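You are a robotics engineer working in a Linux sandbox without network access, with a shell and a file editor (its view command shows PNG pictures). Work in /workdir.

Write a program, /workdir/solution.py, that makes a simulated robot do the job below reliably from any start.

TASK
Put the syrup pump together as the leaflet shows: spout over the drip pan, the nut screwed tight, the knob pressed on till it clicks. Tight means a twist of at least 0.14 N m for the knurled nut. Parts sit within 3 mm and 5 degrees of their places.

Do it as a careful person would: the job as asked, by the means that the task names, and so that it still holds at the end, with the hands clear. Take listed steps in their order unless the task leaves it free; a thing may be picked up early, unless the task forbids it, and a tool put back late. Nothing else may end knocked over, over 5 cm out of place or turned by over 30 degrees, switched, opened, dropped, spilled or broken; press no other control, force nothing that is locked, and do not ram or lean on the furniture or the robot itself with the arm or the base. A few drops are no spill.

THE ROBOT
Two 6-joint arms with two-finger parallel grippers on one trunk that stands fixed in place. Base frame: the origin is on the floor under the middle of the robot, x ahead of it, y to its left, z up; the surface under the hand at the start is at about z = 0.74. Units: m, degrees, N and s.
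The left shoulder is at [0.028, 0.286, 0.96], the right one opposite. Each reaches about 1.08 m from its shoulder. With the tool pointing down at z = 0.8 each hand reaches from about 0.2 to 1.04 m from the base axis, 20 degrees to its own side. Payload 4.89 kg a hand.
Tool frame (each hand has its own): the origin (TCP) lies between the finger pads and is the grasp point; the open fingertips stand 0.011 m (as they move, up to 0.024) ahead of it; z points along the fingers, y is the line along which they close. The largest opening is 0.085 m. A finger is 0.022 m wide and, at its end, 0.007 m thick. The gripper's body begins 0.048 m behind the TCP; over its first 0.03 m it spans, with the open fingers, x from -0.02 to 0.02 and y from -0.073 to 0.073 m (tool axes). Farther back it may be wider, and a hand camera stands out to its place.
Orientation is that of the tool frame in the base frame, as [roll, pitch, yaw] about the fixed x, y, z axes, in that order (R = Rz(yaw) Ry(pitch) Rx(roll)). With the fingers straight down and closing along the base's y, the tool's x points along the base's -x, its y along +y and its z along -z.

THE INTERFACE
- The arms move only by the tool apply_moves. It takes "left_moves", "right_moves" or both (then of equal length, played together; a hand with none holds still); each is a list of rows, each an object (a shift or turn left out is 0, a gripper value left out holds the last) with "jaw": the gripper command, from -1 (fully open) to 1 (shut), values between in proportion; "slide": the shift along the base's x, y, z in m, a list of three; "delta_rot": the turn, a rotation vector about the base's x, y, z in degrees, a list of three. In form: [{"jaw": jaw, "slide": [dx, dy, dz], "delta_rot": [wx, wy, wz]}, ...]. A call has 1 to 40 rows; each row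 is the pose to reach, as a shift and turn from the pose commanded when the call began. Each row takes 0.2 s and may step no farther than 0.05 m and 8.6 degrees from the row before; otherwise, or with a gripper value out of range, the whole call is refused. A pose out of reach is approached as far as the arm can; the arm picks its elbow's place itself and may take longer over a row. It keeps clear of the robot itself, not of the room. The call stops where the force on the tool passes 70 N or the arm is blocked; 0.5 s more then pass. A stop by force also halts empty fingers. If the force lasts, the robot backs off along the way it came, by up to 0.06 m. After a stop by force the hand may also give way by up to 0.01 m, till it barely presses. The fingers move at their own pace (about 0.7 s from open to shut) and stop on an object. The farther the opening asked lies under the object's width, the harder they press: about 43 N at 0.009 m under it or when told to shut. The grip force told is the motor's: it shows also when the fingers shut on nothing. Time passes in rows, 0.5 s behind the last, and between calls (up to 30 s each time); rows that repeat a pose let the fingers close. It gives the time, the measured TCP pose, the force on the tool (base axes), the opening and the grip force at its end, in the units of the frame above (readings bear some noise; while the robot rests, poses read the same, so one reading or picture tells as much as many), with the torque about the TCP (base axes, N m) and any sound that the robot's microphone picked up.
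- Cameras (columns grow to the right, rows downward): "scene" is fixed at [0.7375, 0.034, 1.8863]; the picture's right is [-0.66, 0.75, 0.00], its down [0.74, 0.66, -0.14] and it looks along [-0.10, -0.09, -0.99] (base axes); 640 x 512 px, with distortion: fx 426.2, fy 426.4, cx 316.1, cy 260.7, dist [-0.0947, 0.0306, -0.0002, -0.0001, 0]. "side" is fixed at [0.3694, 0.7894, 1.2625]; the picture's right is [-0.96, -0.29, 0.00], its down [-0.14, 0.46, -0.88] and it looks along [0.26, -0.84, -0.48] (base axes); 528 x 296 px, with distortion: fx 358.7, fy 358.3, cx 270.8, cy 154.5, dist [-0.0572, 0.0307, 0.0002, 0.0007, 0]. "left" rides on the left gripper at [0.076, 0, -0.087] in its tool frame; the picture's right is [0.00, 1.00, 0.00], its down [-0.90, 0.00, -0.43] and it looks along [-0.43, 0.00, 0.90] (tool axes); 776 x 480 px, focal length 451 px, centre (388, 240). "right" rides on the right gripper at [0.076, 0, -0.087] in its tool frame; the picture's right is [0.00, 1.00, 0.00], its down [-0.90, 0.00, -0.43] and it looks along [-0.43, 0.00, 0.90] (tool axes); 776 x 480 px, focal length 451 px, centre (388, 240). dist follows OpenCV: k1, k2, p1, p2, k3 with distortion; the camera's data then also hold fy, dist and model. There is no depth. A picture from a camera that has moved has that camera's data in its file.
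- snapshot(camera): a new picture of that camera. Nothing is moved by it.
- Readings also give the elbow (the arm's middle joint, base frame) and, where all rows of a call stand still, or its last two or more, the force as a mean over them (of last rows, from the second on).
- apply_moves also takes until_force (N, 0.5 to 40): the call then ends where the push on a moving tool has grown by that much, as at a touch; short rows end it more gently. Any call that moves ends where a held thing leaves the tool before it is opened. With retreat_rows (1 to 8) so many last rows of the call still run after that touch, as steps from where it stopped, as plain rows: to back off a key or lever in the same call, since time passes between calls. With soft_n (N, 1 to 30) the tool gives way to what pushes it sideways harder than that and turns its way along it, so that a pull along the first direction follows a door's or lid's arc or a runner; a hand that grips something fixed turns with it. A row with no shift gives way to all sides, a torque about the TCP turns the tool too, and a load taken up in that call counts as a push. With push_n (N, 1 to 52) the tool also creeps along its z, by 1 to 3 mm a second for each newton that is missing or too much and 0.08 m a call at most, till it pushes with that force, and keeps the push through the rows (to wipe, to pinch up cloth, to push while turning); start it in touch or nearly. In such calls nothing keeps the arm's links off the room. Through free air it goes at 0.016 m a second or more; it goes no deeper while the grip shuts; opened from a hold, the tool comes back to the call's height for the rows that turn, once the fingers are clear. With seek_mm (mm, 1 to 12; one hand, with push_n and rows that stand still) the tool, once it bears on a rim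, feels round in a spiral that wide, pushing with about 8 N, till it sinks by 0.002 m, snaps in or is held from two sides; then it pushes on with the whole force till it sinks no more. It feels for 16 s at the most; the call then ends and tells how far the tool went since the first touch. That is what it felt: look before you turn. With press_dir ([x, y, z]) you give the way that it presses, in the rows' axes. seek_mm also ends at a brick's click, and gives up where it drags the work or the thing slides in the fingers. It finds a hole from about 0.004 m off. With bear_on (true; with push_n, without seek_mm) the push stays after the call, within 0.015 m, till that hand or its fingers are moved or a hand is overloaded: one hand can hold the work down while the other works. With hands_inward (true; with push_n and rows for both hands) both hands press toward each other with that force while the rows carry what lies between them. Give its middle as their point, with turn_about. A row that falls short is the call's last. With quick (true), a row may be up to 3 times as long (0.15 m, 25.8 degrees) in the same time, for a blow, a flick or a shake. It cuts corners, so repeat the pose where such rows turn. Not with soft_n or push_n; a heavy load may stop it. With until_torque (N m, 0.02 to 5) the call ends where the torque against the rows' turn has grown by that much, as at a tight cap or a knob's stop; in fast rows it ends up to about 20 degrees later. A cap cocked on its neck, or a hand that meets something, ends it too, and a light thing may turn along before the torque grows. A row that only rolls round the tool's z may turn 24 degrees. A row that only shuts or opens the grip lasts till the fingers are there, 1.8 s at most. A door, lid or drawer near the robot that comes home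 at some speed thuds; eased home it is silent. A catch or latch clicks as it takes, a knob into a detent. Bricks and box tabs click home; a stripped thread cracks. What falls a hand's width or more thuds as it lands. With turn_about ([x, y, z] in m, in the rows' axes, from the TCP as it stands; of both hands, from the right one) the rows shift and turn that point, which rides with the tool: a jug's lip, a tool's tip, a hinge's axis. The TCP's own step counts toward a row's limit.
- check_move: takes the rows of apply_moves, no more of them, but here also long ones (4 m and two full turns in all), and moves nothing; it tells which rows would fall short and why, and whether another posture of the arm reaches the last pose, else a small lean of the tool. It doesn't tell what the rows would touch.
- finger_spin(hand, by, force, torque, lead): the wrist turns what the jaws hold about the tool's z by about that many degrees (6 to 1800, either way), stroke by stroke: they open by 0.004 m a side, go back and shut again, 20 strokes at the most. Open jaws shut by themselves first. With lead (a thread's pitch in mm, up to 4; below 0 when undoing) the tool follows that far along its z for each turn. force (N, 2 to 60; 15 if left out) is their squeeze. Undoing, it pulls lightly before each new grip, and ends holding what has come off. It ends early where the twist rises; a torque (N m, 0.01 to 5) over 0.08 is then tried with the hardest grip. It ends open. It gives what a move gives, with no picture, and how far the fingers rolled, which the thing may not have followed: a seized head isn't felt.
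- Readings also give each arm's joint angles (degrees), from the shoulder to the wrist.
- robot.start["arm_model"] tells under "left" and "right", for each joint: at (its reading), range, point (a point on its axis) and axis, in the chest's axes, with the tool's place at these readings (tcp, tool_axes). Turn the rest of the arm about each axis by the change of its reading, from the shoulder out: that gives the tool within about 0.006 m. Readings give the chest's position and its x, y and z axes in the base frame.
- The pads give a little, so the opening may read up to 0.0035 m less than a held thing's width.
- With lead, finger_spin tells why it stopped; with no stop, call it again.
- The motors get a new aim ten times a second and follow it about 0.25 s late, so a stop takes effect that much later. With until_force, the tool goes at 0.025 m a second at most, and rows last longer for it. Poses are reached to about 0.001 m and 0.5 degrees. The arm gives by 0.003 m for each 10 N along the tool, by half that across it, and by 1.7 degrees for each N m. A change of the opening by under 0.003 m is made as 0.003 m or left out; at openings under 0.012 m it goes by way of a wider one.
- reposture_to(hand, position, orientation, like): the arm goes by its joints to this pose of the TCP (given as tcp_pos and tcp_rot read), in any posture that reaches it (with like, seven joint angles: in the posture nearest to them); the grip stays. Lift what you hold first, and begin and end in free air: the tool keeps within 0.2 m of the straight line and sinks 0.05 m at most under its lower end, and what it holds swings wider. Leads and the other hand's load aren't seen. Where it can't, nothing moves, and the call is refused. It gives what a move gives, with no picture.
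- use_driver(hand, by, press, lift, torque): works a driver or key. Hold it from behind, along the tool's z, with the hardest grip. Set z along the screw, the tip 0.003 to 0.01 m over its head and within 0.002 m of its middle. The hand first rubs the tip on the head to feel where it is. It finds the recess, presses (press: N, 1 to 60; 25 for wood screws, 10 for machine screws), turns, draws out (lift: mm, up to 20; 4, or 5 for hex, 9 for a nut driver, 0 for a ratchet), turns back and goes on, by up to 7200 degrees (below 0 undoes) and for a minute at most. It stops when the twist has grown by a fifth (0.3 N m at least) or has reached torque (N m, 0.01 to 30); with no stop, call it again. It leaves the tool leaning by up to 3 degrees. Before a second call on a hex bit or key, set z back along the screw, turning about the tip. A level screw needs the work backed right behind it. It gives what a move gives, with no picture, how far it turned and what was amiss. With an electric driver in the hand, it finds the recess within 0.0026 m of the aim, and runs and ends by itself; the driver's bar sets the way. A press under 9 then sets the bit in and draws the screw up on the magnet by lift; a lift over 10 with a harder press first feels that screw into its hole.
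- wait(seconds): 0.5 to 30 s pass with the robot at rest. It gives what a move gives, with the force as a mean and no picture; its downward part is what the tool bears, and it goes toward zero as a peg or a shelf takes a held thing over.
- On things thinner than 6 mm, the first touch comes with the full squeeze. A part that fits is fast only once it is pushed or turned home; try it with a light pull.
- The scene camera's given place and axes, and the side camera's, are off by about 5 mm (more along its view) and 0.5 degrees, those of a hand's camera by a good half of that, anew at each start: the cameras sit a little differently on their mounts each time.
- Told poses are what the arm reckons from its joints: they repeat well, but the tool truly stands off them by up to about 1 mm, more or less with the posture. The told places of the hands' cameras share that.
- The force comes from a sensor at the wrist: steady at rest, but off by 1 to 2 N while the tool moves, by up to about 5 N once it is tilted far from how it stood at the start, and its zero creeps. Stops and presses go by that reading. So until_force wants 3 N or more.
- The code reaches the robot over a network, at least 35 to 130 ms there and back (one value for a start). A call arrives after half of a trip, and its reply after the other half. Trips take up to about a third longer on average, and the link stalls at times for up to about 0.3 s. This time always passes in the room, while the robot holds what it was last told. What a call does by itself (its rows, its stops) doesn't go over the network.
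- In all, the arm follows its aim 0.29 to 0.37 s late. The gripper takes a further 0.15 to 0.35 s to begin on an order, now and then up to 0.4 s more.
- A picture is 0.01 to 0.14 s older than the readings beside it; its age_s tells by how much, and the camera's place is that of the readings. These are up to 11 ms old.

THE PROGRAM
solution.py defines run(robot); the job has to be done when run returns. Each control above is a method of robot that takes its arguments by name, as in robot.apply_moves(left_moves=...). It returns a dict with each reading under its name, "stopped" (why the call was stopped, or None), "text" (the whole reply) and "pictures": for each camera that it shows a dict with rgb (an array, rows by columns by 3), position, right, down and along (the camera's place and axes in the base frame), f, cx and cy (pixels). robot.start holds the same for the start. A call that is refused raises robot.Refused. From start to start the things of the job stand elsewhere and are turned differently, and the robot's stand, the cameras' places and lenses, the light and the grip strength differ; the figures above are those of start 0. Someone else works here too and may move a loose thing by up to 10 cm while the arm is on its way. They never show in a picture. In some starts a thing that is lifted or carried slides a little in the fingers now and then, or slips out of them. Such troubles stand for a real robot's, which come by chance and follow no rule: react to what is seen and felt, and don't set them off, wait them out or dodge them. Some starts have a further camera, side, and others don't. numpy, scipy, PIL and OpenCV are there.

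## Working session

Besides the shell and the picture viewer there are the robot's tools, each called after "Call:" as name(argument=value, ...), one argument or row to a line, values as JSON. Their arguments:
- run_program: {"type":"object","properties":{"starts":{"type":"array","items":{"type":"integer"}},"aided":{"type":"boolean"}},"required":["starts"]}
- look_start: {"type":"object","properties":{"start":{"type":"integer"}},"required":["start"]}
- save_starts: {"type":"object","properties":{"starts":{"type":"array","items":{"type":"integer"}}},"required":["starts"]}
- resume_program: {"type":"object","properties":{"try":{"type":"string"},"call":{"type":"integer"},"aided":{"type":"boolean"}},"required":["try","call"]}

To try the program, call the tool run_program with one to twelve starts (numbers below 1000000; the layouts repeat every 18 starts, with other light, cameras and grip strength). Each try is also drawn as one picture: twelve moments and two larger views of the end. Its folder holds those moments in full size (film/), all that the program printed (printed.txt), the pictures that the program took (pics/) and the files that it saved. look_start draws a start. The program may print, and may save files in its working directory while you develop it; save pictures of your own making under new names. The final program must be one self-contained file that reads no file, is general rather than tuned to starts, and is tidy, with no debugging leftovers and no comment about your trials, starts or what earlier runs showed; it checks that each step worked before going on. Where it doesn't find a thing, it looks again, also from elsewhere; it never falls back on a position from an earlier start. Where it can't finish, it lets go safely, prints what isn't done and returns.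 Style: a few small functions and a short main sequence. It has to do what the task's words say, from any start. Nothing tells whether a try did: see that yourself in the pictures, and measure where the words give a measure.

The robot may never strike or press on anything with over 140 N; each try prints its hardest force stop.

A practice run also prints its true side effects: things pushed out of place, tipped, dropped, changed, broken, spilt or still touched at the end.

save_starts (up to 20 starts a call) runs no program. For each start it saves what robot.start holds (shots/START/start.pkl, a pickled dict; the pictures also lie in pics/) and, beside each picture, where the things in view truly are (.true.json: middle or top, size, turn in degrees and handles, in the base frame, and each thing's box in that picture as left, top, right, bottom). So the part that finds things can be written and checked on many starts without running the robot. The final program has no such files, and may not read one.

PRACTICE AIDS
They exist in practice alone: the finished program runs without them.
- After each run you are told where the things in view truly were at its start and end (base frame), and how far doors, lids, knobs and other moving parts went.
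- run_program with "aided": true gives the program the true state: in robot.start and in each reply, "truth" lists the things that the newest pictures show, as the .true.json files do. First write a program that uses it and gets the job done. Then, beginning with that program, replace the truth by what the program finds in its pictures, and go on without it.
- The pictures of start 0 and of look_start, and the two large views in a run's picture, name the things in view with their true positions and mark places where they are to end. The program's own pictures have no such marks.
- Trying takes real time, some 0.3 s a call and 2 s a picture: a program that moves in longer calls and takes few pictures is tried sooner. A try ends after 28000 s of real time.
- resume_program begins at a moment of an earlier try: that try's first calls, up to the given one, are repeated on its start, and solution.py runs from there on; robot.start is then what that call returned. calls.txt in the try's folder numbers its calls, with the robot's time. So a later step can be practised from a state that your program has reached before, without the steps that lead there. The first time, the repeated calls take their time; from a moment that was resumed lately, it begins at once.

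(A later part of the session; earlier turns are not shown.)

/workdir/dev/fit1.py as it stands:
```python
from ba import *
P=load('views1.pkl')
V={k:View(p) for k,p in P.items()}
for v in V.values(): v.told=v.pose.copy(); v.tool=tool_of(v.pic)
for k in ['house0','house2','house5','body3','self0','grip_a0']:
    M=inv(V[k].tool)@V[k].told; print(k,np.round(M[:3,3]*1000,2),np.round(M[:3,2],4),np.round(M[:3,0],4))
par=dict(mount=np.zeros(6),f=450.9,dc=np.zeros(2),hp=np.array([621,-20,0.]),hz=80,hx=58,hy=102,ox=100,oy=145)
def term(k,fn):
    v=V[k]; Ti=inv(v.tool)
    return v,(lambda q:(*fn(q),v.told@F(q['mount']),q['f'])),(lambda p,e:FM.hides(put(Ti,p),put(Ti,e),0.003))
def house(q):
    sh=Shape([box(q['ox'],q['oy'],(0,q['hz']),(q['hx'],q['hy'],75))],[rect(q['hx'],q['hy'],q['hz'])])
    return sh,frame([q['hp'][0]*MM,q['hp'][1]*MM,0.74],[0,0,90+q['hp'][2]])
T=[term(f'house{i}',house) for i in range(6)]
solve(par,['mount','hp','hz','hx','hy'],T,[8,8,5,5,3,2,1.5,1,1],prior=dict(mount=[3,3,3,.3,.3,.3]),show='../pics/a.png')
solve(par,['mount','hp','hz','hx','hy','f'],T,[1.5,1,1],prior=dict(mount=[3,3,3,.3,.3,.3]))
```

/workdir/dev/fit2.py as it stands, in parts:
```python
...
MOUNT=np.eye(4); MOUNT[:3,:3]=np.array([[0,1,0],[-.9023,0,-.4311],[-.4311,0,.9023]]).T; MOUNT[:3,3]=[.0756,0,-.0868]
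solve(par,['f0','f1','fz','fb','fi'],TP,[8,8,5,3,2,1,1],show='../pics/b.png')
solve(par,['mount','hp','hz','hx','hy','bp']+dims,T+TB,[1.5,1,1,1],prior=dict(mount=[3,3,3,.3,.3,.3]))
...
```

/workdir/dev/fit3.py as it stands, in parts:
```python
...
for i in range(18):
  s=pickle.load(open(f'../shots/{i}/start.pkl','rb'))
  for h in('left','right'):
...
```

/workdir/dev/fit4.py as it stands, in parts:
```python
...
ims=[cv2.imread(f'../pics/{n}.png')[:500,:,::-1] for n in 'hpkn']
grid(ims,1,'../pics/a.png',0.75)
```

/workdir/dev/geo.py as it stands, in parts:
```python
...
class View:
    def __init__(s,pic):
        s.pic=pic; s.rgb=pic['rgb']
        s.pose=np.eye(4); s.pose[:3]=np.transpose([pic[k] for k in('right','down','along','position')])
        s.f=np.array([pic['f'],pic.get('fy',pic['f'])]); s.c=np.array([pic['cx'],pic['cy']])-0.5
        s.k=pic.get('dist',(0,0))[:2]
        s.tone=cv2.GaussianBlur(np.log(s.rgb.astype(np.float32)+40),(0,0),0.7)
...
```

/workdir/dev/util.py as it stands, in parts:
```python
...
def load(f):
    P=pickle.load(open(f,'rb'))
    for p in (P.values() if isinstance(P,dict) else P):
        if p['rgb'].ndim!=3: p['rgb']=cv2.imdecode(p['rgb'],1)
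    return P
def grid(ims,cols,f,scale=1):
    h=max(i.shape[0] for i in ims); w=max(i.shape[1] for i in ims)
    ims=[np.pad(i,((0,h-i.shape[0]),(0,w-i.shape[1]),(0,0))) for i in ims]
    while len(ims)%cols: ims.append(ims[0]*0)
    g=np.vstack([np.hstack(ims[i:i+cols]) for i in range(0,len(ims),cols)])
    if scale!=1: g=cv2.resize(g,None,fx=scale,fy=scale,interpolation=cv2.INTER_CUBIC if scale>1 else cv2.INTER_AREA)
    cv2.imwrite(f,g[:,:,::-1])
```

```bash
cd /workdir && cat dev/kin.py dev/mech.py dev/ba.py dev/util.py
```

```text
DOWN=frame(turn=(0,180,0))
LIMITS=np.array([(-100,100),(-60,105),(12,158),(-60,265),(20,160),(-168,168)]).T
def links(side,q):
    """Frames of shoulder, elbow, the three wrist joints and the tool."""
    steps=[frame((0.06,-0.42*side,0.96),Z*side*q[0])@frame(Y*side*0.007,Y*q[1]),frame(Z*0.425,Y*q[2]),frame(Z*0.392,-Y*q[3]),
           frame(Y*side*0.127,X*side*(90-q[4])),frame(X*0.1)@DOWN,frame(Z*0.2421,Z*side*q[5])]
    out=[steps[0]]
    for s in steps[1:]: out.append(out[-1]@s)
    return out
def joints(side,T):
    w=T[:3,3]-0.2421*T[:3,2]-(0.06,-0.42*side,0.96)
    head=np.arctan2(w[1],w[0])-side*np.arcsin(min(1,0.134/norm(w[:2])))
    u=np.array([np.cos(head),np.sin(head),0]); n=np.cross(Z,u)
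    a=unit(np.cross(T[:3,2],n))
    far,up=(w-0.1*a)@u,(w-0.1*a)[2]
    elbow=np.arccos(np.clip((far**2+up**2-0.425**2-0.392**2)/(2*0.425*0.392),-1,1))
    sh=np.arctan2(far,up)-np.arctan2(0.392*np.sin(elbow),0.425+0.392*np.cos(elbow))
    q=np.degrees([side*head,sh,elbow,sh+elbow+np.arctan2(a[2],a@u),np.arccos(side*n@T[:3,2]),side*np.arctan2(a@T[:3,1],-a@T[:3,0])])
    return q
import pickle
class Bot:
    def __init__(s,robot): s.r=robot; s.last=robot.start; s.P={}
    def call(s,name,**k):
        o=getattr(s.r,name)(**k)
        if 'left_tcp_pos' in o: s.last=o
        return o
    def pose(s,h):
        T=frame(s.last[h+'_tcp_pos']); T[:3,:3]=Rotation.from_euler('xyz',s.last[h+'_tcp_rot'],degrees=True).as_matrix(); return T
    def show(s,h,tag):
        o=s.last; other='left' if h=='right' else 'right'
        print(tag,'|',' | '.join(l.replace(h+'_','') for l in o['text'].split('\n') if not l.startswith((other,'chest',h+'_elbow',h+'_joint',h+' joints'))),'| stopped',o['stopped'])
    def rows(s,h,poses,jaw=None,**k):
        for i in range(0,len(poses),20):
            T=s.pose(h)
            rows=[dict(slide=(P[:3,3]-T[:3,3]).tolist(),delta_rot=turn_of(P@inv(T)).tolist(),**({} if jaw is None else dict(jaw=jaw))) for P in poses[i:i+20]]
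            o=s.call('apply_moves',**{h+'_moves':rows},**k)
            if o['stopped']: s.show(h,'STOP'); break
        return o
    def line(s,h,G,step=0.02,**k):
        T=s.pose(h); d=G[:3,3]-T[:3,3]; w=turn_of(inv(T)@G); n=int(max(norm(d)/step,norm(w)/6))+1
        return s.rows(h,[frame(d*t)@T@frame(turn=w*t) for t in np.arange(1,n+1)/n],**k)
    def swing(s,h,G,**k):
        sd=1 if h=='right' else -1; q0=joints(sd,s.pose(h)); q1=joints(sd,G); print('q',q1.round())
        n=int(max(abs(q1-q0)@[.9,.9,.6,.3,.3,0]/57.3/0.04,abs(q1-q0).sum()/7.5))+1
        return s.rows(h,[links(sd,q)[-1] for q in np.linspace(q0,q1,n+1)[1:]],**k)
    def jaw(s,h,w,n=1): return s.call('apply_moves',**{h+'_moves':[dict(jaw=float(np.clip(1-2*w/85,-1,1)))]*n})
    def still(s,h,n,**k): return s.call('apply_moves',**{h+'_moves':[dict(slide=[0,0,0])]*n},**k)
    def snap(s,h,name):
        o=s.call('wait',seconds=0.5); r=s.call('snapshot',camera=h)
        pic=r['pictures'][h]; pic['rgb']=cv2.imencode('.png',pic['rgb'])[1]
        pic['read']={k:v for k,v in o.items() if k not in('text','pictures')}; pic['hand']=h; pic['truth']=r.get('truth')
        s.P[name]=pic; pickle.dump(s.P,open('views.pkl','wb'))
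        return {t['name']:(t['centre'],t['yaw'],t['tilt']) for t in r.get('truth') or []}
def up(T,d): return frame(Z*d)@T
def flat(x,y,z,yaw=0): return frame(np.array([x,y,z+740])*MM,Z*yaw)
H=flat(620.3,-19.8,0,90.05)
from geo import *
from util import *
def finger_mask(w=85.1):
    adv=np.sqrt(57.15**2-(w/2-5.4)**2)-43.4; h=w/2
    S=[]
    for s in(1,-1):
        S+=[box(22,(s*h,s*(h+14)),(adv-27,adv+11)),box(39,(s*(h-2),s*(h+30)),(adv-60,adv-27))]
    return Shape(S)
FM=finger_mask()
def tool_of(p):
    r=p['read'];h=p['hand']
    T=np.eye(4);T[:3,:3]=Rotation.from_euler('xyz',r[h+'_tcp_rot'],degrees=True).as_matrix();T[:3,3]=r[h+'_tcp_pos'];return T
def solve(par,free,terms,reaches,prior={},show=None):
    """terms: list of (view, func(par)->(shape,pose,campose,f), hidefunc)"""
    def vec(): return np.concatenate([np.atleast_1d(par[k]) for k in free]).astype(float)
    def setv(x):
        i=0
        for k in free:
            n=np.size(par[k]); par[k]=x[i:i+n].copy() if n>1 else float(x[i]); i+=n
    def proj(v,fn):
        sh,T,C,f=fn(par); v.pose=C; v.f=np.array([f,f]); v.c=np.array([387.5,239.5])+par.get('dc',0)
        eye=put(inv(T),C[:3,3]); p,d=sh.outline(eye)
        return sh,T,eye,p,d,v.pixels(put(T,p))
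    x0=vec(); pw=np.concatenate([np.ones(np.size(par[k]))/np.array(prior.get(k,30.)) for k in free])
    for reach in reaches:
        M=[]
        for v,fn,hide in terms:
            sh,T,eye,p,d,uv=proj(v,fn)
            t=v.pixels(put(T,p+d*1e-4))-uv; n=unit(t)[:,::-1]*[1,-1]
            ok=~sh.hides(p,eye)&(uv>3).all(1)&(uv<[772,476]).all(1)
            if hide: ok&=~hide(put(T,p),v.pose[:3,3])
            off,w=v.match(uv[ok],n[ok],reach)
            M.append((ok,n[ok],uv[ok]+n[ok]*off[:,None],w/(1+(off/reach*2)**2),uv[ok],off))
        def res():
            return np.concatenate([((proj(v,fn)[-1][ok]-m)*n).sum(1)*np.sqrt(w) for (v,fn,_),(ok,n,m,w,_,_) in zip(terms,M)])
        x=vec(); r=res(); J=[]
        for i in range(len(x)):
            y=x.copy(); y[i]+=1e-4; setv(y); J.append((res()-r)/1e-4)
        J=np.array(J).T
        H=J.T@J+np.diag(pw**2)
        dx=np.linalg.solve(H+np.eye(len(x))*0.05,-J.T@r-pw**2*(x-x0))
        setv(x+dx)
    print('rms',np.sqrt((r**2).sum()/sum(m[3].sum() for m in M)),'support',[round(float(m[3].mean()),2) for m in M])
    sd=np.sqrt(np.diag(inv(H))); i=0
    for k in free:
        n=np.size(par[k]); print(' ',k,np.round(par[k],2),'+-',np.round(sd[i:i+n],2)); i+=n
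    if show:
        ims=[]
        for (v,_,_),(ok,n,m,w,uv,off) in zip(terms,M):
            lo=np.maximum(uv.min(0)-10,0).astype(int); hi=(uv.max(0)+10).astype(int); s=500/max(hi-lo)
            im=cv2.resize(v.rgb[lo[1]:hi[1],lo[0]:hi[0]],None,fx=s,fy=s,interpolation=2)
            for u,ww in zip(uv,w): cv2.circle(im,tuple(np.round(((u-lo+.5)*s-.5)*16).astype(int)),16,(0,255,0) if ww>.3 else (255,0,255),-1,cv2.LINE_AA,4)
            ims.append(im)
        grid(ims,3,show)
def F(v): return frame(np.array(v[:3])*MM,v[3:])
import pickle,cv2,numpy as np
def load(f):
    P=pickle.load(open(f,'rb'))
    for p in (P.values() if isinstance(P,dict) else P):
        if p['rgb'].ndim!=3: p['rgb']=cv2.imdecode(p['rgb'],1)
    return P
def grid(ims,cols,f,scale=1):
    h=max(i.shape[0] for i in ims); w=max(i.shape[1] for i in ims)
    ims=[np.pad(i,((0,h-i.shape[0]),(0,w-i.shape[1]),(0,0))) for i in ims]
    while len(ims)%cols: ims.append(ims[0]*0)
    g=np.vstack([np.hstack(ims[i:i+cols]) for i in range(0,len(ims),cols)])
    if scale!=1: g=cv2.resize(g,None,fx=scale,fy=scale,interpolation=cv2.INTER_CUBIC if scale>1 else cv2.INTER_AREA)
    cv2.imwrite(f,g[:,:,::-1])
```

```bash
cd /workdir && cat > dev/montage.py <<'E'
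import sys; sys.path.insert(0,'dev')
from util import *
for k in range(3):
    ims=[]
    for i in range(6*k,6*k+6):
        s=pickle.load(open(f'shots/{i}/start.pkl','rb'))
        im=s['pictures']['scene']['rgb'].copy()
        p=s['pictures']['scene']
        print(i,im.shape,np.round(p['position'],2),np.round(p['along'],2),p['f'],list(s['pictures']),s['left_tcp_pos'],s['right_tcp_pos'],s['pictures']['left']['rgb'].shape,s['pictures']['left']['f'],s['chest position'])
        cv2.putText(im,str(i),(10,30),0,1,(255,0,0),2); ims.append(im)
    grid(ims,3,f'pics/m{k}.png')
E
python3 dev/montage.py; ls pics; cat shots/0/pics/*scene*.true.json | head -60
```

```text
0 (512, 640, 3) [0.74 0.03 1.89] [-0.1  -0.09 -0.99] 426.2 ['scene', 'right', 'left', 'side'] [0.5346, 0.1691, 1.0462] [0.6652, -0.3963, 1.0565] (480, 776, 3) 450.9 [-0.0002, -0.0001, 0.9601]
1 (512, 640, 3) [0.24 0.07 2.12] [ 0.34 -0.03 -0.94] 628.4 ['scene', 'right', 'left', 'side'] [0.5852, 0.2481, 1.111] [0.5911, -0.3652, 1.0239] (480, 776, 3) 450.9 [-0.0, 0.0, 0.96]
2 (512, 640, 3) [ 0.24 -0.27  2.21] [ 0.33  0.14 -0.93] 628.4 ['scene', 'right', 'left', 'side'] [0.5498, 0.1091, 1.0824] [0.4779, -0.3604, 1.1226] (480, 776, 3) 450.9 [-0.0, -0.0, 0.9601]
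3 (512, 640, 3) [ 0.46 -0.2   2.1 ] [ 0.26  0.16 -0.95] 628.4 ['scene', 'right', 'left', 'side'] [0.6862, 0.2626, 1.0205] [0.5482, -0.269, 1.1245] (480, 776, 3) 450.9 [-0.0, -0.0002, 0.9599]
4 (512, 640, 3) [0.55 0.35 1.82] [ 0.24 -0.22 -0.95] 511.5 ['scene', 'right', 'left', 'side'] [0.6154, 0.2753, 1.1152] [0.526, -0.192, 1.0968] (480, 776, 3) 450.9 [-0.0, -0.0001, 0.9601]
5 (512, 640, 3) [ 0.57 -0.01  1.89] [ 0.17 -0.   -0.98] 486.5 ['scene', 'right', 'left', 'side'] [0.6418, 0.1506, 1.0546] [0.5046, -0.2436, 1.1148] (480, 776, 3) 450.9 [0.0, 0.0, 0.9599]
6 (512, 640, 3) [ 0.46 -0.16  1.83] [ 0.32  0.12 -0.94] 509.7 ['scene', 'right', 'left', 'side'] [0.5332, 0.1731, 1.0393] [0.515, -0.2212, 1.1189] (480, 776, 3) 450.9 [-0.0, -0.0002, 0.9599]
7 (512, 640, 3) [0.32 0.13 1.77] [ 0.32 -0.16 -0.94] 496.0 ['scene', 'right', 'left', 'side'] [0.5283, 0.1871, 1.0332] [0.6462, -0.3503, 1.0179] (480, 776, 3) 450.9 [0.0002, -0.0001, 0.96]
8 (512, 640, 3) [ 0.33 -0.06  1.69] [ 0.37 -0.02 -0.93] 544.2 ['scene', 'right', 'left', 'side'] [0.6078, 0.1262, 1.0918] [0.5992, -0.3371, 1.0283] (480, 776, 3) 450.9 [0.0001, -0.0001, 0.9598]
9 (512, 640, 3) [ 0.43 -0.06  1.72] [ 0.31  0.14 -0.94] 579.8 ['scene', 'right', 'left', 'side'] [0.5941, 0.2275, 1.1199] [0.6011, -0.2724, 1.0885] (480, 776, 3) 450.9 [0.0001, 0.0, 0.96]
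10 (512, 640, 3) [ 0.37 -0.08  1.84] [ 0.21 -0.03 -0.98] 361.9 ['scene', 'right', 'left', 'side'] [0.5546, 0.0759, 1.0818] [0.4765, -0.4247, 1.1162] (480, 776, 3) 450.9 [0.0001, 0.0, 0.9601]
11 (512, 640, 3) [ 0.52 -0.13  1.89] [ 0.03  0.04 -1.  ] 370.9 ['scene', 'right', 'left', 'side'] [0.5564, 0.0659, 1.0309] [0.7003, -0.4006, 1.0353] (480, 776, 3) 450.9 [0.0001, 0.0001, 0.9601]
12 (512, 640, 3) [0.64 0.03 1.78] [ 0.11 -0.04 -0.99] 446.7 ['scene', 'right', 'left', 'side'] [0.6246, 0.2752, 1.0786] [0.6339, -0.3001, 1.1187] (480, 776, 3) 450.9 [0.0, -0.0001, 0.96]
13 (512, 640, 3) [0.46 0.02 1.81] [ 0.12  0.1  -0.99] 500.6 ['scene', 'right', 'left', 'side'] [0.517, 0.2166, 1.1] [0.6224, -0.1868, 1.0289] (480, 776, 3) 450.9 [0.0, 0.0001, 0.9599]
14 (512, 640, 3) [ 0.58 -0.15  1.8 ] [ 0.21  0.33 -0.92] 506.2 ['scene', 'right', 'left', 'side'] [0.6092, 0.3938, 1.0415] [0.6208, -0.1348, 1.0772] (480, 776, 3) 450.9 [-0.0001, -0.0001, 0.9602]
15 (512, 640, 3) [0.68 0.01 1.88] [-0.07 -0.04 -1.  ] 407.8 ['scene', 'right', 'left', 'side'] [0.5266, 0.1923, 1.0569] [0.6116, -0.2608, 1.1161] (480, 776, 3) 450.9 [0.0001, -0.0001, 0.9601]
16 (512, 640, 3) [ 0.47 -0.11  1.79] [ 0.28  0.11 -0.95] 567.4 ['scene', 'right', 'left', 'side'] [0.5301, 0.1818, 1.0806] [0.6723, -0.362, 1.0583] (480, 776, 3) 450.9 [0.0001, 0.0002, 0.96]
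17 (512, 640, 3) [0.36 0.1  1.75] [ 0.32 -0.14 -0.94] 474.5 ['scene', 'right', 'left', 'side'] [0.6565, 0.2712, 1.0541] [0.5378, -0.3478, 1.0228] (480, 776, 3) 450.9 [0.0, -0.0, 0.9598]
a.png
b.png
body.png
c.png
h.png
house.png
k.png
leaf.png
m0.png
m1.png
m2.png
n.png
p.png
{"time_s": 0.0, "things": [{"name": "syrup jar", "centre": [0.633, 0.136, 0.79], "size": [0.056, 0.1, 0.1], "yaw": -14.0, "tilt": 0, "foot_top_z": [0.74, 0.84], "box": [351, 290, 396, 336]}, {"name": "pump body", "centre": [0.712, -0.427, 0.766], "size": [0.06, 0.166, 0.133], "yaw": -15.0, "tilt": 79, "foot_top_z": [0.724, 0.808], "box": [160, 179, 228, 229]}, {"name": "plunger", "centre": [0.647, -0.256, 0.805], "size": [0.02, 0.02, 0.115], "yaw": -69.0, "tilt": 0, "foot_top_z": [0.748, 0.863], "box": [249, 208, 261, 223]}, {"name": "knurled nut", "centre": [0.515, 0.292, 0.749], "size": [0.038, 0.038, 0.018], "yaw": 163.0, "tilt": 0, "foot_top_z": [0.74, 0.758], "box": [435, 311, 451, 325]}, {"name": "pump knob", "centre": [0.411, -0.365, 0.754], "size": [0.04, 0.04, 0.028], "yaw": -57.0, "tilt": 0, "foot_top_z": [0.74, 0.768], "box": [279, 126, 294, 141]}, {"name": "pump stand", "centre": [0.63, -0.211, 0.79], "size": [0.14, 0.12, 0.1], "yaw": -69.0, "tilt": 0, "foot_top_z": [0.74, 0.84], "box": [243, 199, 306, 256]}]}
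```

View /workdir/pics/m0.png

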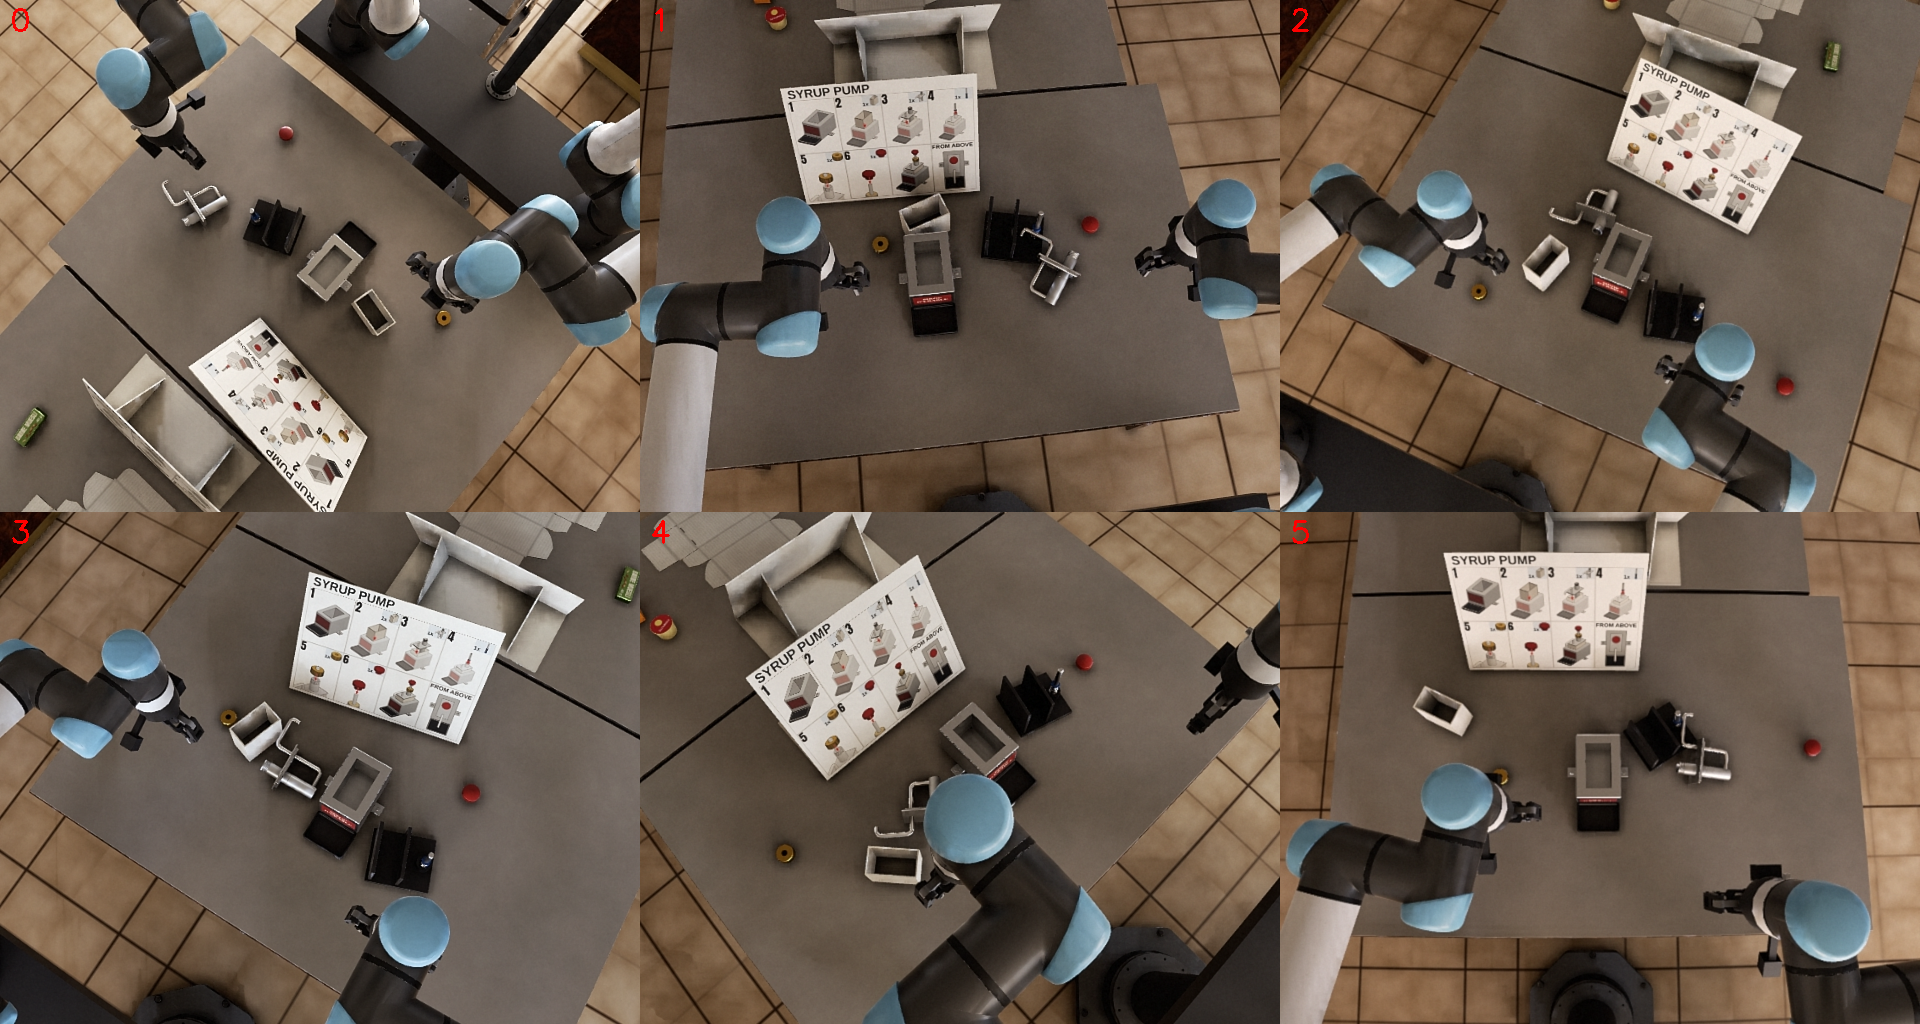

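View /workdir/pics/m1.png

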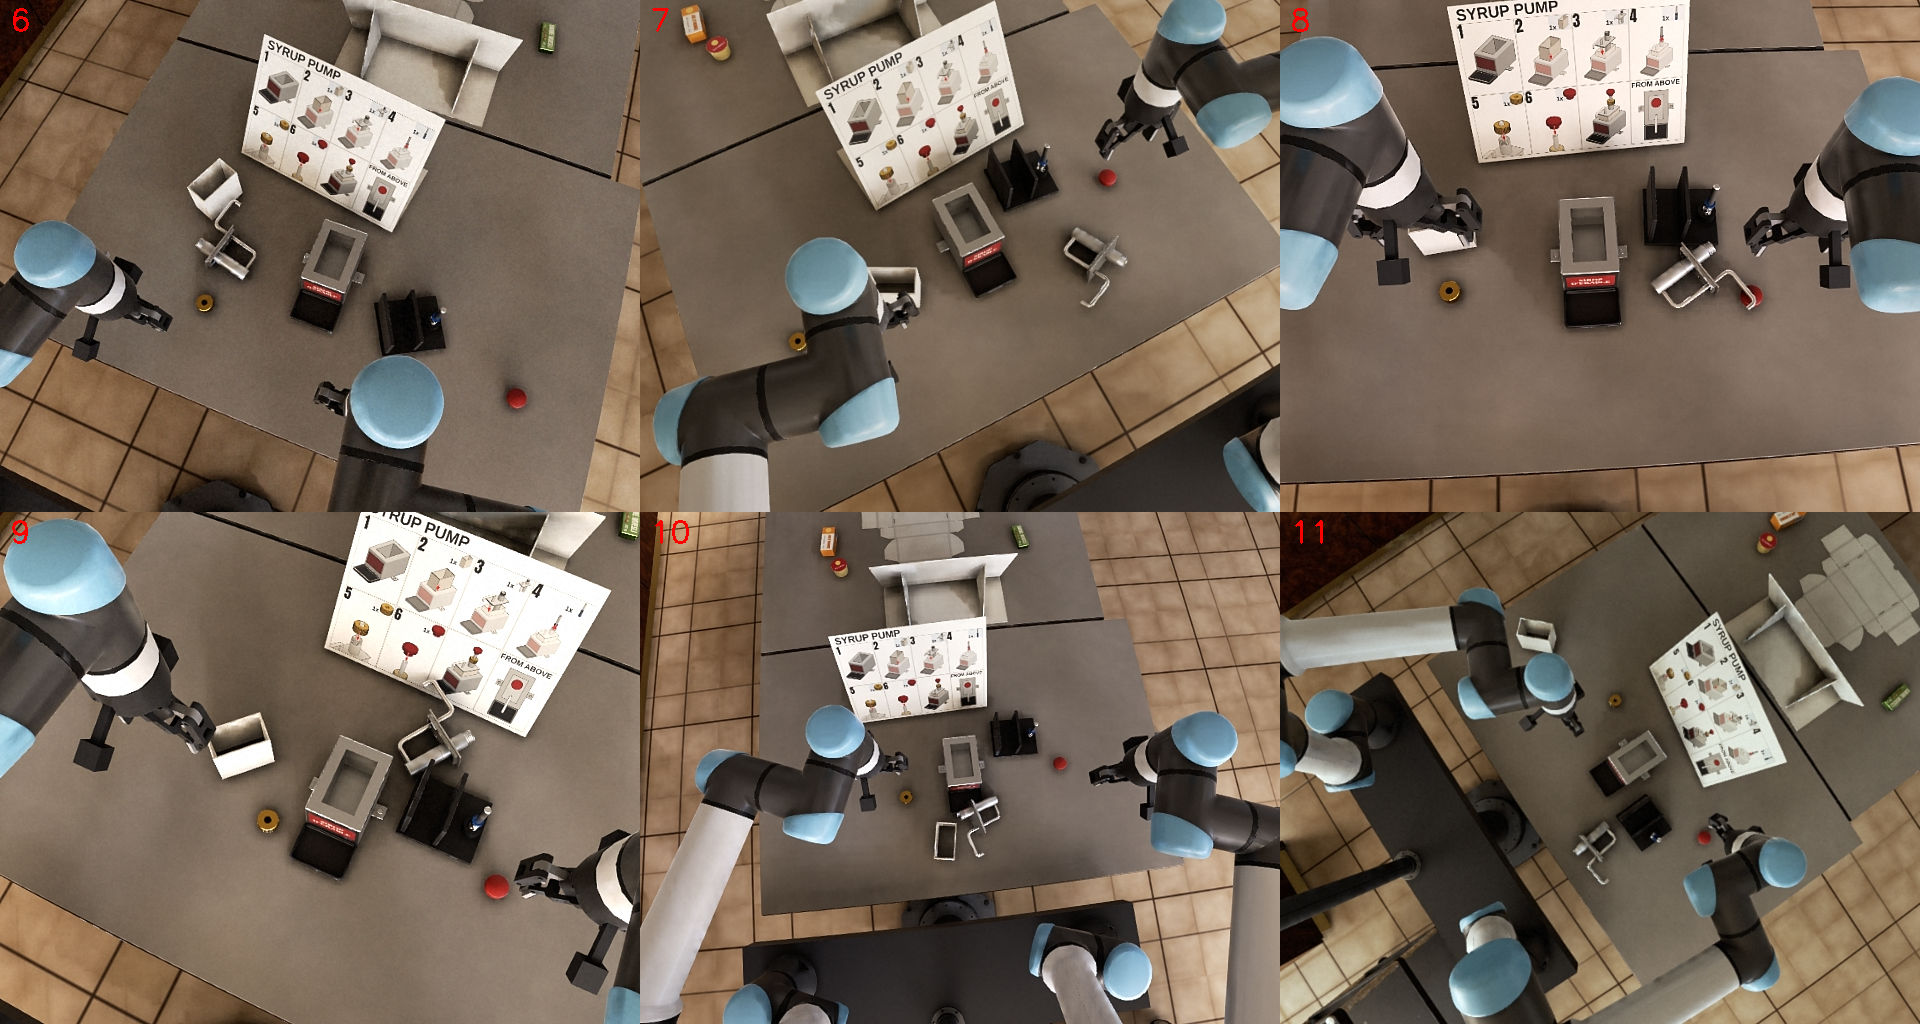

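View /workdir/pics/m2.png

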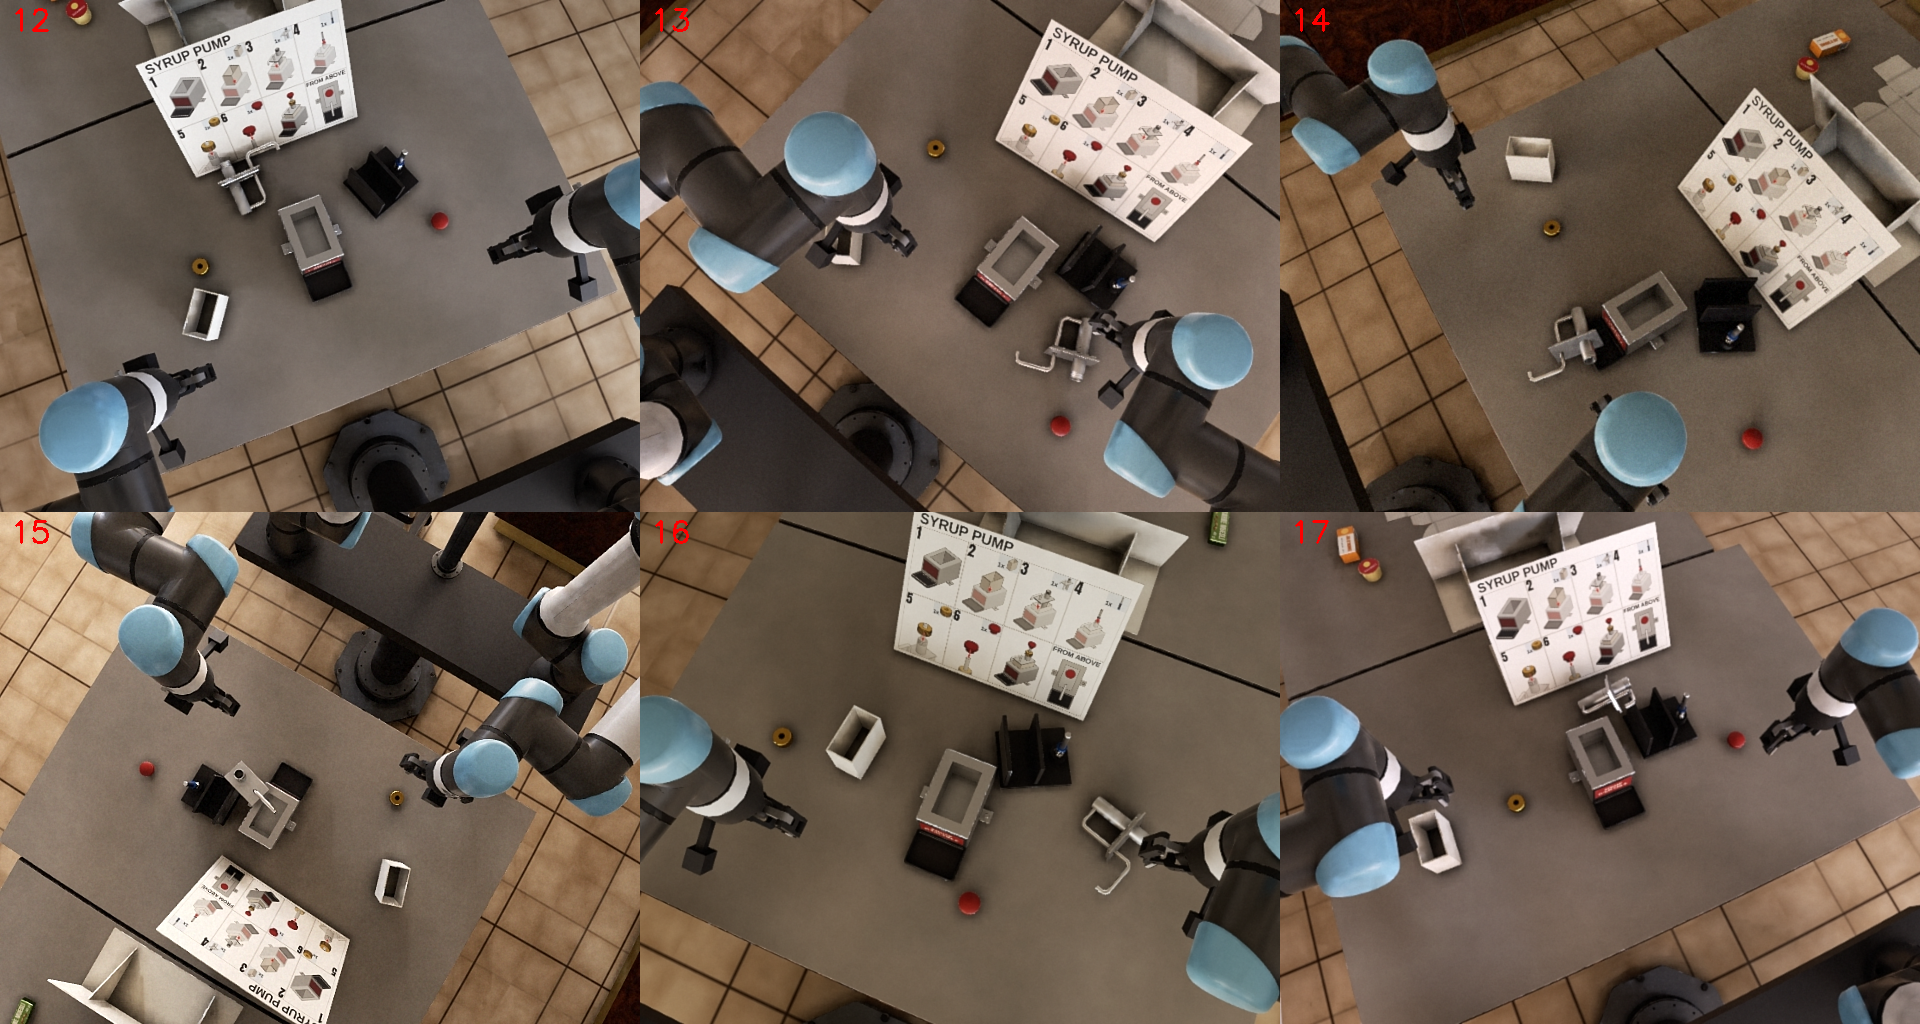

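```bash
cd /workdir && cat dev/fit2.py dev/fit4.py | head -120; cat > /tmp/v.py <<'E'
import sys; sys.path.insert(0,'dev')
from util import *
ims=[]
for f in (2,3,4,5,6):
    P=load(f'dev/views{f}.pkl')
    for k,p in P.items():
        im=p['rgb'].copy(); cv2.putText(im,k,(10,30),0,1,(255,0,0),2); ims.append(im)
print(len(ims))
grid(ims[:12],3,'pics/a.png',0.8); grid(ims[12:],3,'pics/b.png',0.8)
E
python3 /tmp/v.py
```

```text
exec(open('fit1.py').read().split('solve(')[0])
par.update(mount=np.array([-0.12,-3.16,0.82,.15,-.08,.09]),hp=np.array([620.2,-20,0]),hz=90,hx=57.5,hy=101.5)
c,s=np.cos(np.radians(-13)),np.sin(np.radians(-13))
zb=np.array([c*.982,s*.982,.191]); yb=np.array([s,-c,0]); B0=np.eye(4); B0[:3,:3]=Rotation.from_matrix(np.c_[np.cross(yb,zb),yb,zb]).as_matrix()
B0[:3,3]=np.array([.712,-.427,.766])-B0[:3,:3]@[0,.03,-.0185]
par.update(bp=np.zeros(6),px=60,py=106,pt=2,by=-20,bd=26,b0=-85,b1=48,ry=34,td=8,sy=109,sz=42,s0=20,lz=-76,lx=48,ly=92,ld=6,bore=20)
def body(q):
    g=type('Q',(),q)
    path=[((0,g.by+13,g.lz),(0,g.ry-10,g.lz)),((0,g.ry,g.lz+10),(0,g.ry,g.sz-10)),((0,g.ry+10,g.sz),(0,g.sy-10,g.sz)),((0,g.sy,g.sz-10),(0,g.sy,g.s0))]
    sh=Shape([box(g.px,g.py,(0,g.pt)),box(g.lx,g.ly,(-g.ld,0)),rod((0,g.by,g.b0),(0,g.by,g.b1),g.bd,(g.bore,g.bore,60))]+[rod(a,b,g.td) for a,b in path],
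      [rect(g.px,g.py,0),rect(g.px,g.py,g.pt),sides((0,g.by,g.b0),(0,g.by,g.b1-13),g.bd),ring(g.b0,g.bd,g.by),ring(g.b1,g.bd,g.by),ring(g.b1,g.bore,g.by)]+[sides(a,b,g.td) for a,b in path])
    return sh,B0@F(q['bp'])
TB=[term(f'body{i}',body) for i in range(6)]
solve(par,['bp'],TB,[10,10,8,8,5,5,4])
dims=['px','py','pt','by','bd','b0','b1','ry','td','sy','sz','s0','lz','bore']
solve(par,['bp']+dims,TB,[6,6,5,5,4,3,3,2,2,1.5,1,1],prior={k:3 for k in dims},show='../pics/a.png')
par.update(fx=11,f0=44.3,f1=49.5,fz=11,fb=-26.5,fi=42.55)
def pads(q):
    g=type('Q',(),q); E=[];S=[]
    for s in(1,-1):
        E+=[line((g.fx,s*g.f0,g.fb+1),(g.fx,s*g.f0,g.fz-4),step=1),line((g.fx,s*g.f1,g.fb+1),(g.fx,s*g.f1,g.fz-4),step=1),line((g.fx,s*(g.f0+.5),g.fb),(g.fx,s*(g.f1-.5),g.fb),step=.5),line((g.fx,s*(g.f0+.5),g.fz),(g.fx,s*(g.f1-.5),g.fz),step=.5),line((-g.fx,s*g.fi,-20),(-g.fx,s*g.fi,6),step=1)]
    return Shape([box(1,1,1)],E)
TP=[(V[k],(lambda q,k=k:(pads(q),V[k].told@inv(MOUNT),V[k].told@F(q['mount']),q['f'])),None) for k in ['knob2']]
MOUNT=np.eye(4); MOUNT[:3,:3]=np.array([[0,1,0],[-.9023,0,-.4311],[-.4311,0,.9023]]).T; MOUNT[:3,3]=[.0756,0,-.0868]
solve(par,['f0','f1','fz','fb','fi'],TP,[8,8,5,3,2,1,1],show='../pics/b.png')
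solve(par,['mount','hp','hz','hx','hy','bp']+dims,T+TB,[1.5,1,1,1],prior=dict(mount=[3,3,3,.3,.3,.3]))
solve(par,['f0','f1','fz','fb','fi','fx'],TP,[3,2,1,1])
pickle.dump((par,B0),open('par.pkl','wb'))
Tb=B0@F(par['bp']); print(np.round(Tb,4))
exec(open('fit1.py').read().split('solve(')[0])
par,B0=pickle.load(open('par.pkl','rb'))
MOUNT=np.eye(4); MOUNT[:3,:3]=np.array([[0,1,0],[-.9023,0,-.4311],[-.4311,0,.9023]]).T; MOUNT[:3,3]=[.0756,0,-.0868]
P0=load('views0.pkl')
for k,p in P0.items():
    v=View(p); v.told=v.pose.copy(); v.tool=v.told@inv(MOUNT); V['L'+k]=v
par['ml']=np.array([1.1,-1.4,-0.7,0,0,0])
def lterm(k,fn):
    v=V[k]; Ti=inv(v.tool)
    return v,(lambda q:(*fn(q),v.told@F(q['ml']),q['f'])),(lambda p,e:FM.hides(put(Ti,p),put(Ti,e),0.003))
def flat(v): return frame([v[0]*MM,v[1]*MM,0.74],[0,0,v[2] if len(v)>2 else 0])
Q=lambda q:type('Q',(),q)
par.update(jp=np.array([633,136,-14.]),jx=56,jy=100,jz=100,ix=50,iy=94)
def jar(q):
    g=Q(q); return Shape([box(g.jx,g.jy,(0,g.jz),(g.ix,g.iy,97))],[rect(g.jx,g.jy,g.jz),rect(g.ix,g.iy,g.jz),rect(g.jx,g.jy,0),posts(g.jx,g.jy,0,g.jz)]),flat(g.jp)
TL=[lterm(f'Lhouse{i}',house) for i in range(5)]+[lterm(k,jar) for k in['Ljar0','Ljar1','Lhouse1','Lhouse3']]
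solve(par,['ml','jp'],TL,[5,3,2,1],prior=dict(ml=[3,3,3,.3,.3,.3]))
solve(par,['ml','jp','hp','jx','jy','jz','ix','iy','hz','hx','hy'],TL,[2,1.5,1,1],prior=dict(ml=[3,3,3,.3,.3,.3]))
par.update(nx=96,n0=74,n1=143,nz=8,oz=89)
def house2(q):
    g=Q(q); return Shape([box(g.ox,g.oy,(0,g.oz),(g.hx,g.hy,75)),box(g.nx,(g.n0,g.n1),(0,g.nz))],[rect(g.ox,g.oy,g.oz),rect(g.nx,(g.n0,g.n1),g.nz)]),house(q)[1]
TH=[term(f'house{i}',house2) for i in range(6)]
solve(par,['ox','oy','oz','nx','n1','nz'],TH,[6,5,4,3,2,1.5,1],show='../pics/h.png')
par.update(pp=np.array([647,-256.]),rd=12,rz=121,td_=9,tz=123,cd=20,c0=63,c1=68,sd=17)
def plunger(q):
    g=Q(q); return Shape([rod(30,g.rz,g.rd),rod(g.c0,g.c1,g.cd)],[sides(g.c1,g.rz,g.rd),ring(g.rz,g.rd),ring(g.tz,g.td_),ring(g.c0,g.cd),ring(g.c1,g.cd)]),flat(g.pp)
TPl=[term(f'plunger{i}',plunger) for i in range(4)]
solve(par,['pp','rd','rz','td_','tz','cd','c0','c1'],TPl,[4,4,3,2,1.5,1,1],show='../pics/p.png',prior={k:2 for k in par})
par.update(kp=np.array([411,-365.]),kd=40,k0=14,k1=23,ks=24)
def knob(q):
    g=Q(q); return Shape([rod(0,g.k0,g.ks),rod(g.k0,g.k1,g.kd),rod(g.k1,27,24)],[sides(g.k0,g.k1,g.kd),sides(0,g.k0,g.ks),ring(g.k0,g.kd),ring(g.k1,g.kd),ring(0,g.ks)]),flat(g.kp)
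solve(par,['kp','kd','k0','k1','ks'],[term(f'knob{i}',knob) for i in range(3)],[4,4,3,2,1.5,1,1],show='../pics/k.png')
par.update(up=np.array([515,292.]),ud=36,uz=18,uh=13,ub=38)
def nut(q):
    g=Q(q); return Shape([rod(0,g.uz,g.ud,(g.uh,g.uh,18))],[ring(g.uz,g.ud),ring(g.uz,g.uh),ring(0,g.ub)]),flat(g.up)
solve(par,['up','ud','uz','uh','ub'],[lterm(k,nut) for k in ['Lnut0','Lnut1','Ljar0']],[4,4,3,2,1.5,1,1],show='../pics/n.png')
# stand corners by back-projection
def at(k,uv,z,m='mount'):
    v=V[k]; v.pose=v.told@F(par[m]); return v.point(uv,0.74+z*MM)
S=inv(flat([630,-211,-69]))
for uv in [(95,166),(108,162),(0,203),(15,201),(64,391),(78,386)]: print('wall',uv,put(S,at('Lhouse0',uv,100,'ml')).round(4))
for uv in [(192,174),(247,322)]: print('base',put(S,at('Lhouse0',uv,6,'ml')).round(4))
for uv in [(606,52),(686,243)]: print('base',put(S,at('Lbody0',uv,8)).round(4))
def tri(obs):
    A=np.zeros((3,3));b=np.zeros(3)
    for v,uv in obs:
        o=v.pose[:3,3]; d=unit(v.pose[:3,:3]@[*((np.array(uv)-v.c)/v.f),1]); M=np.eye(3)-np.outer(d,d); A+=M; b+=M@o
    return np.linalg.solve(A,b)
ims=[cv2.imread(f'../pics/{n}.png')[:500,:,::-1] for n in 'hpkn']
grid(ims,1,'../pics/a.png',0.75)
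24
```

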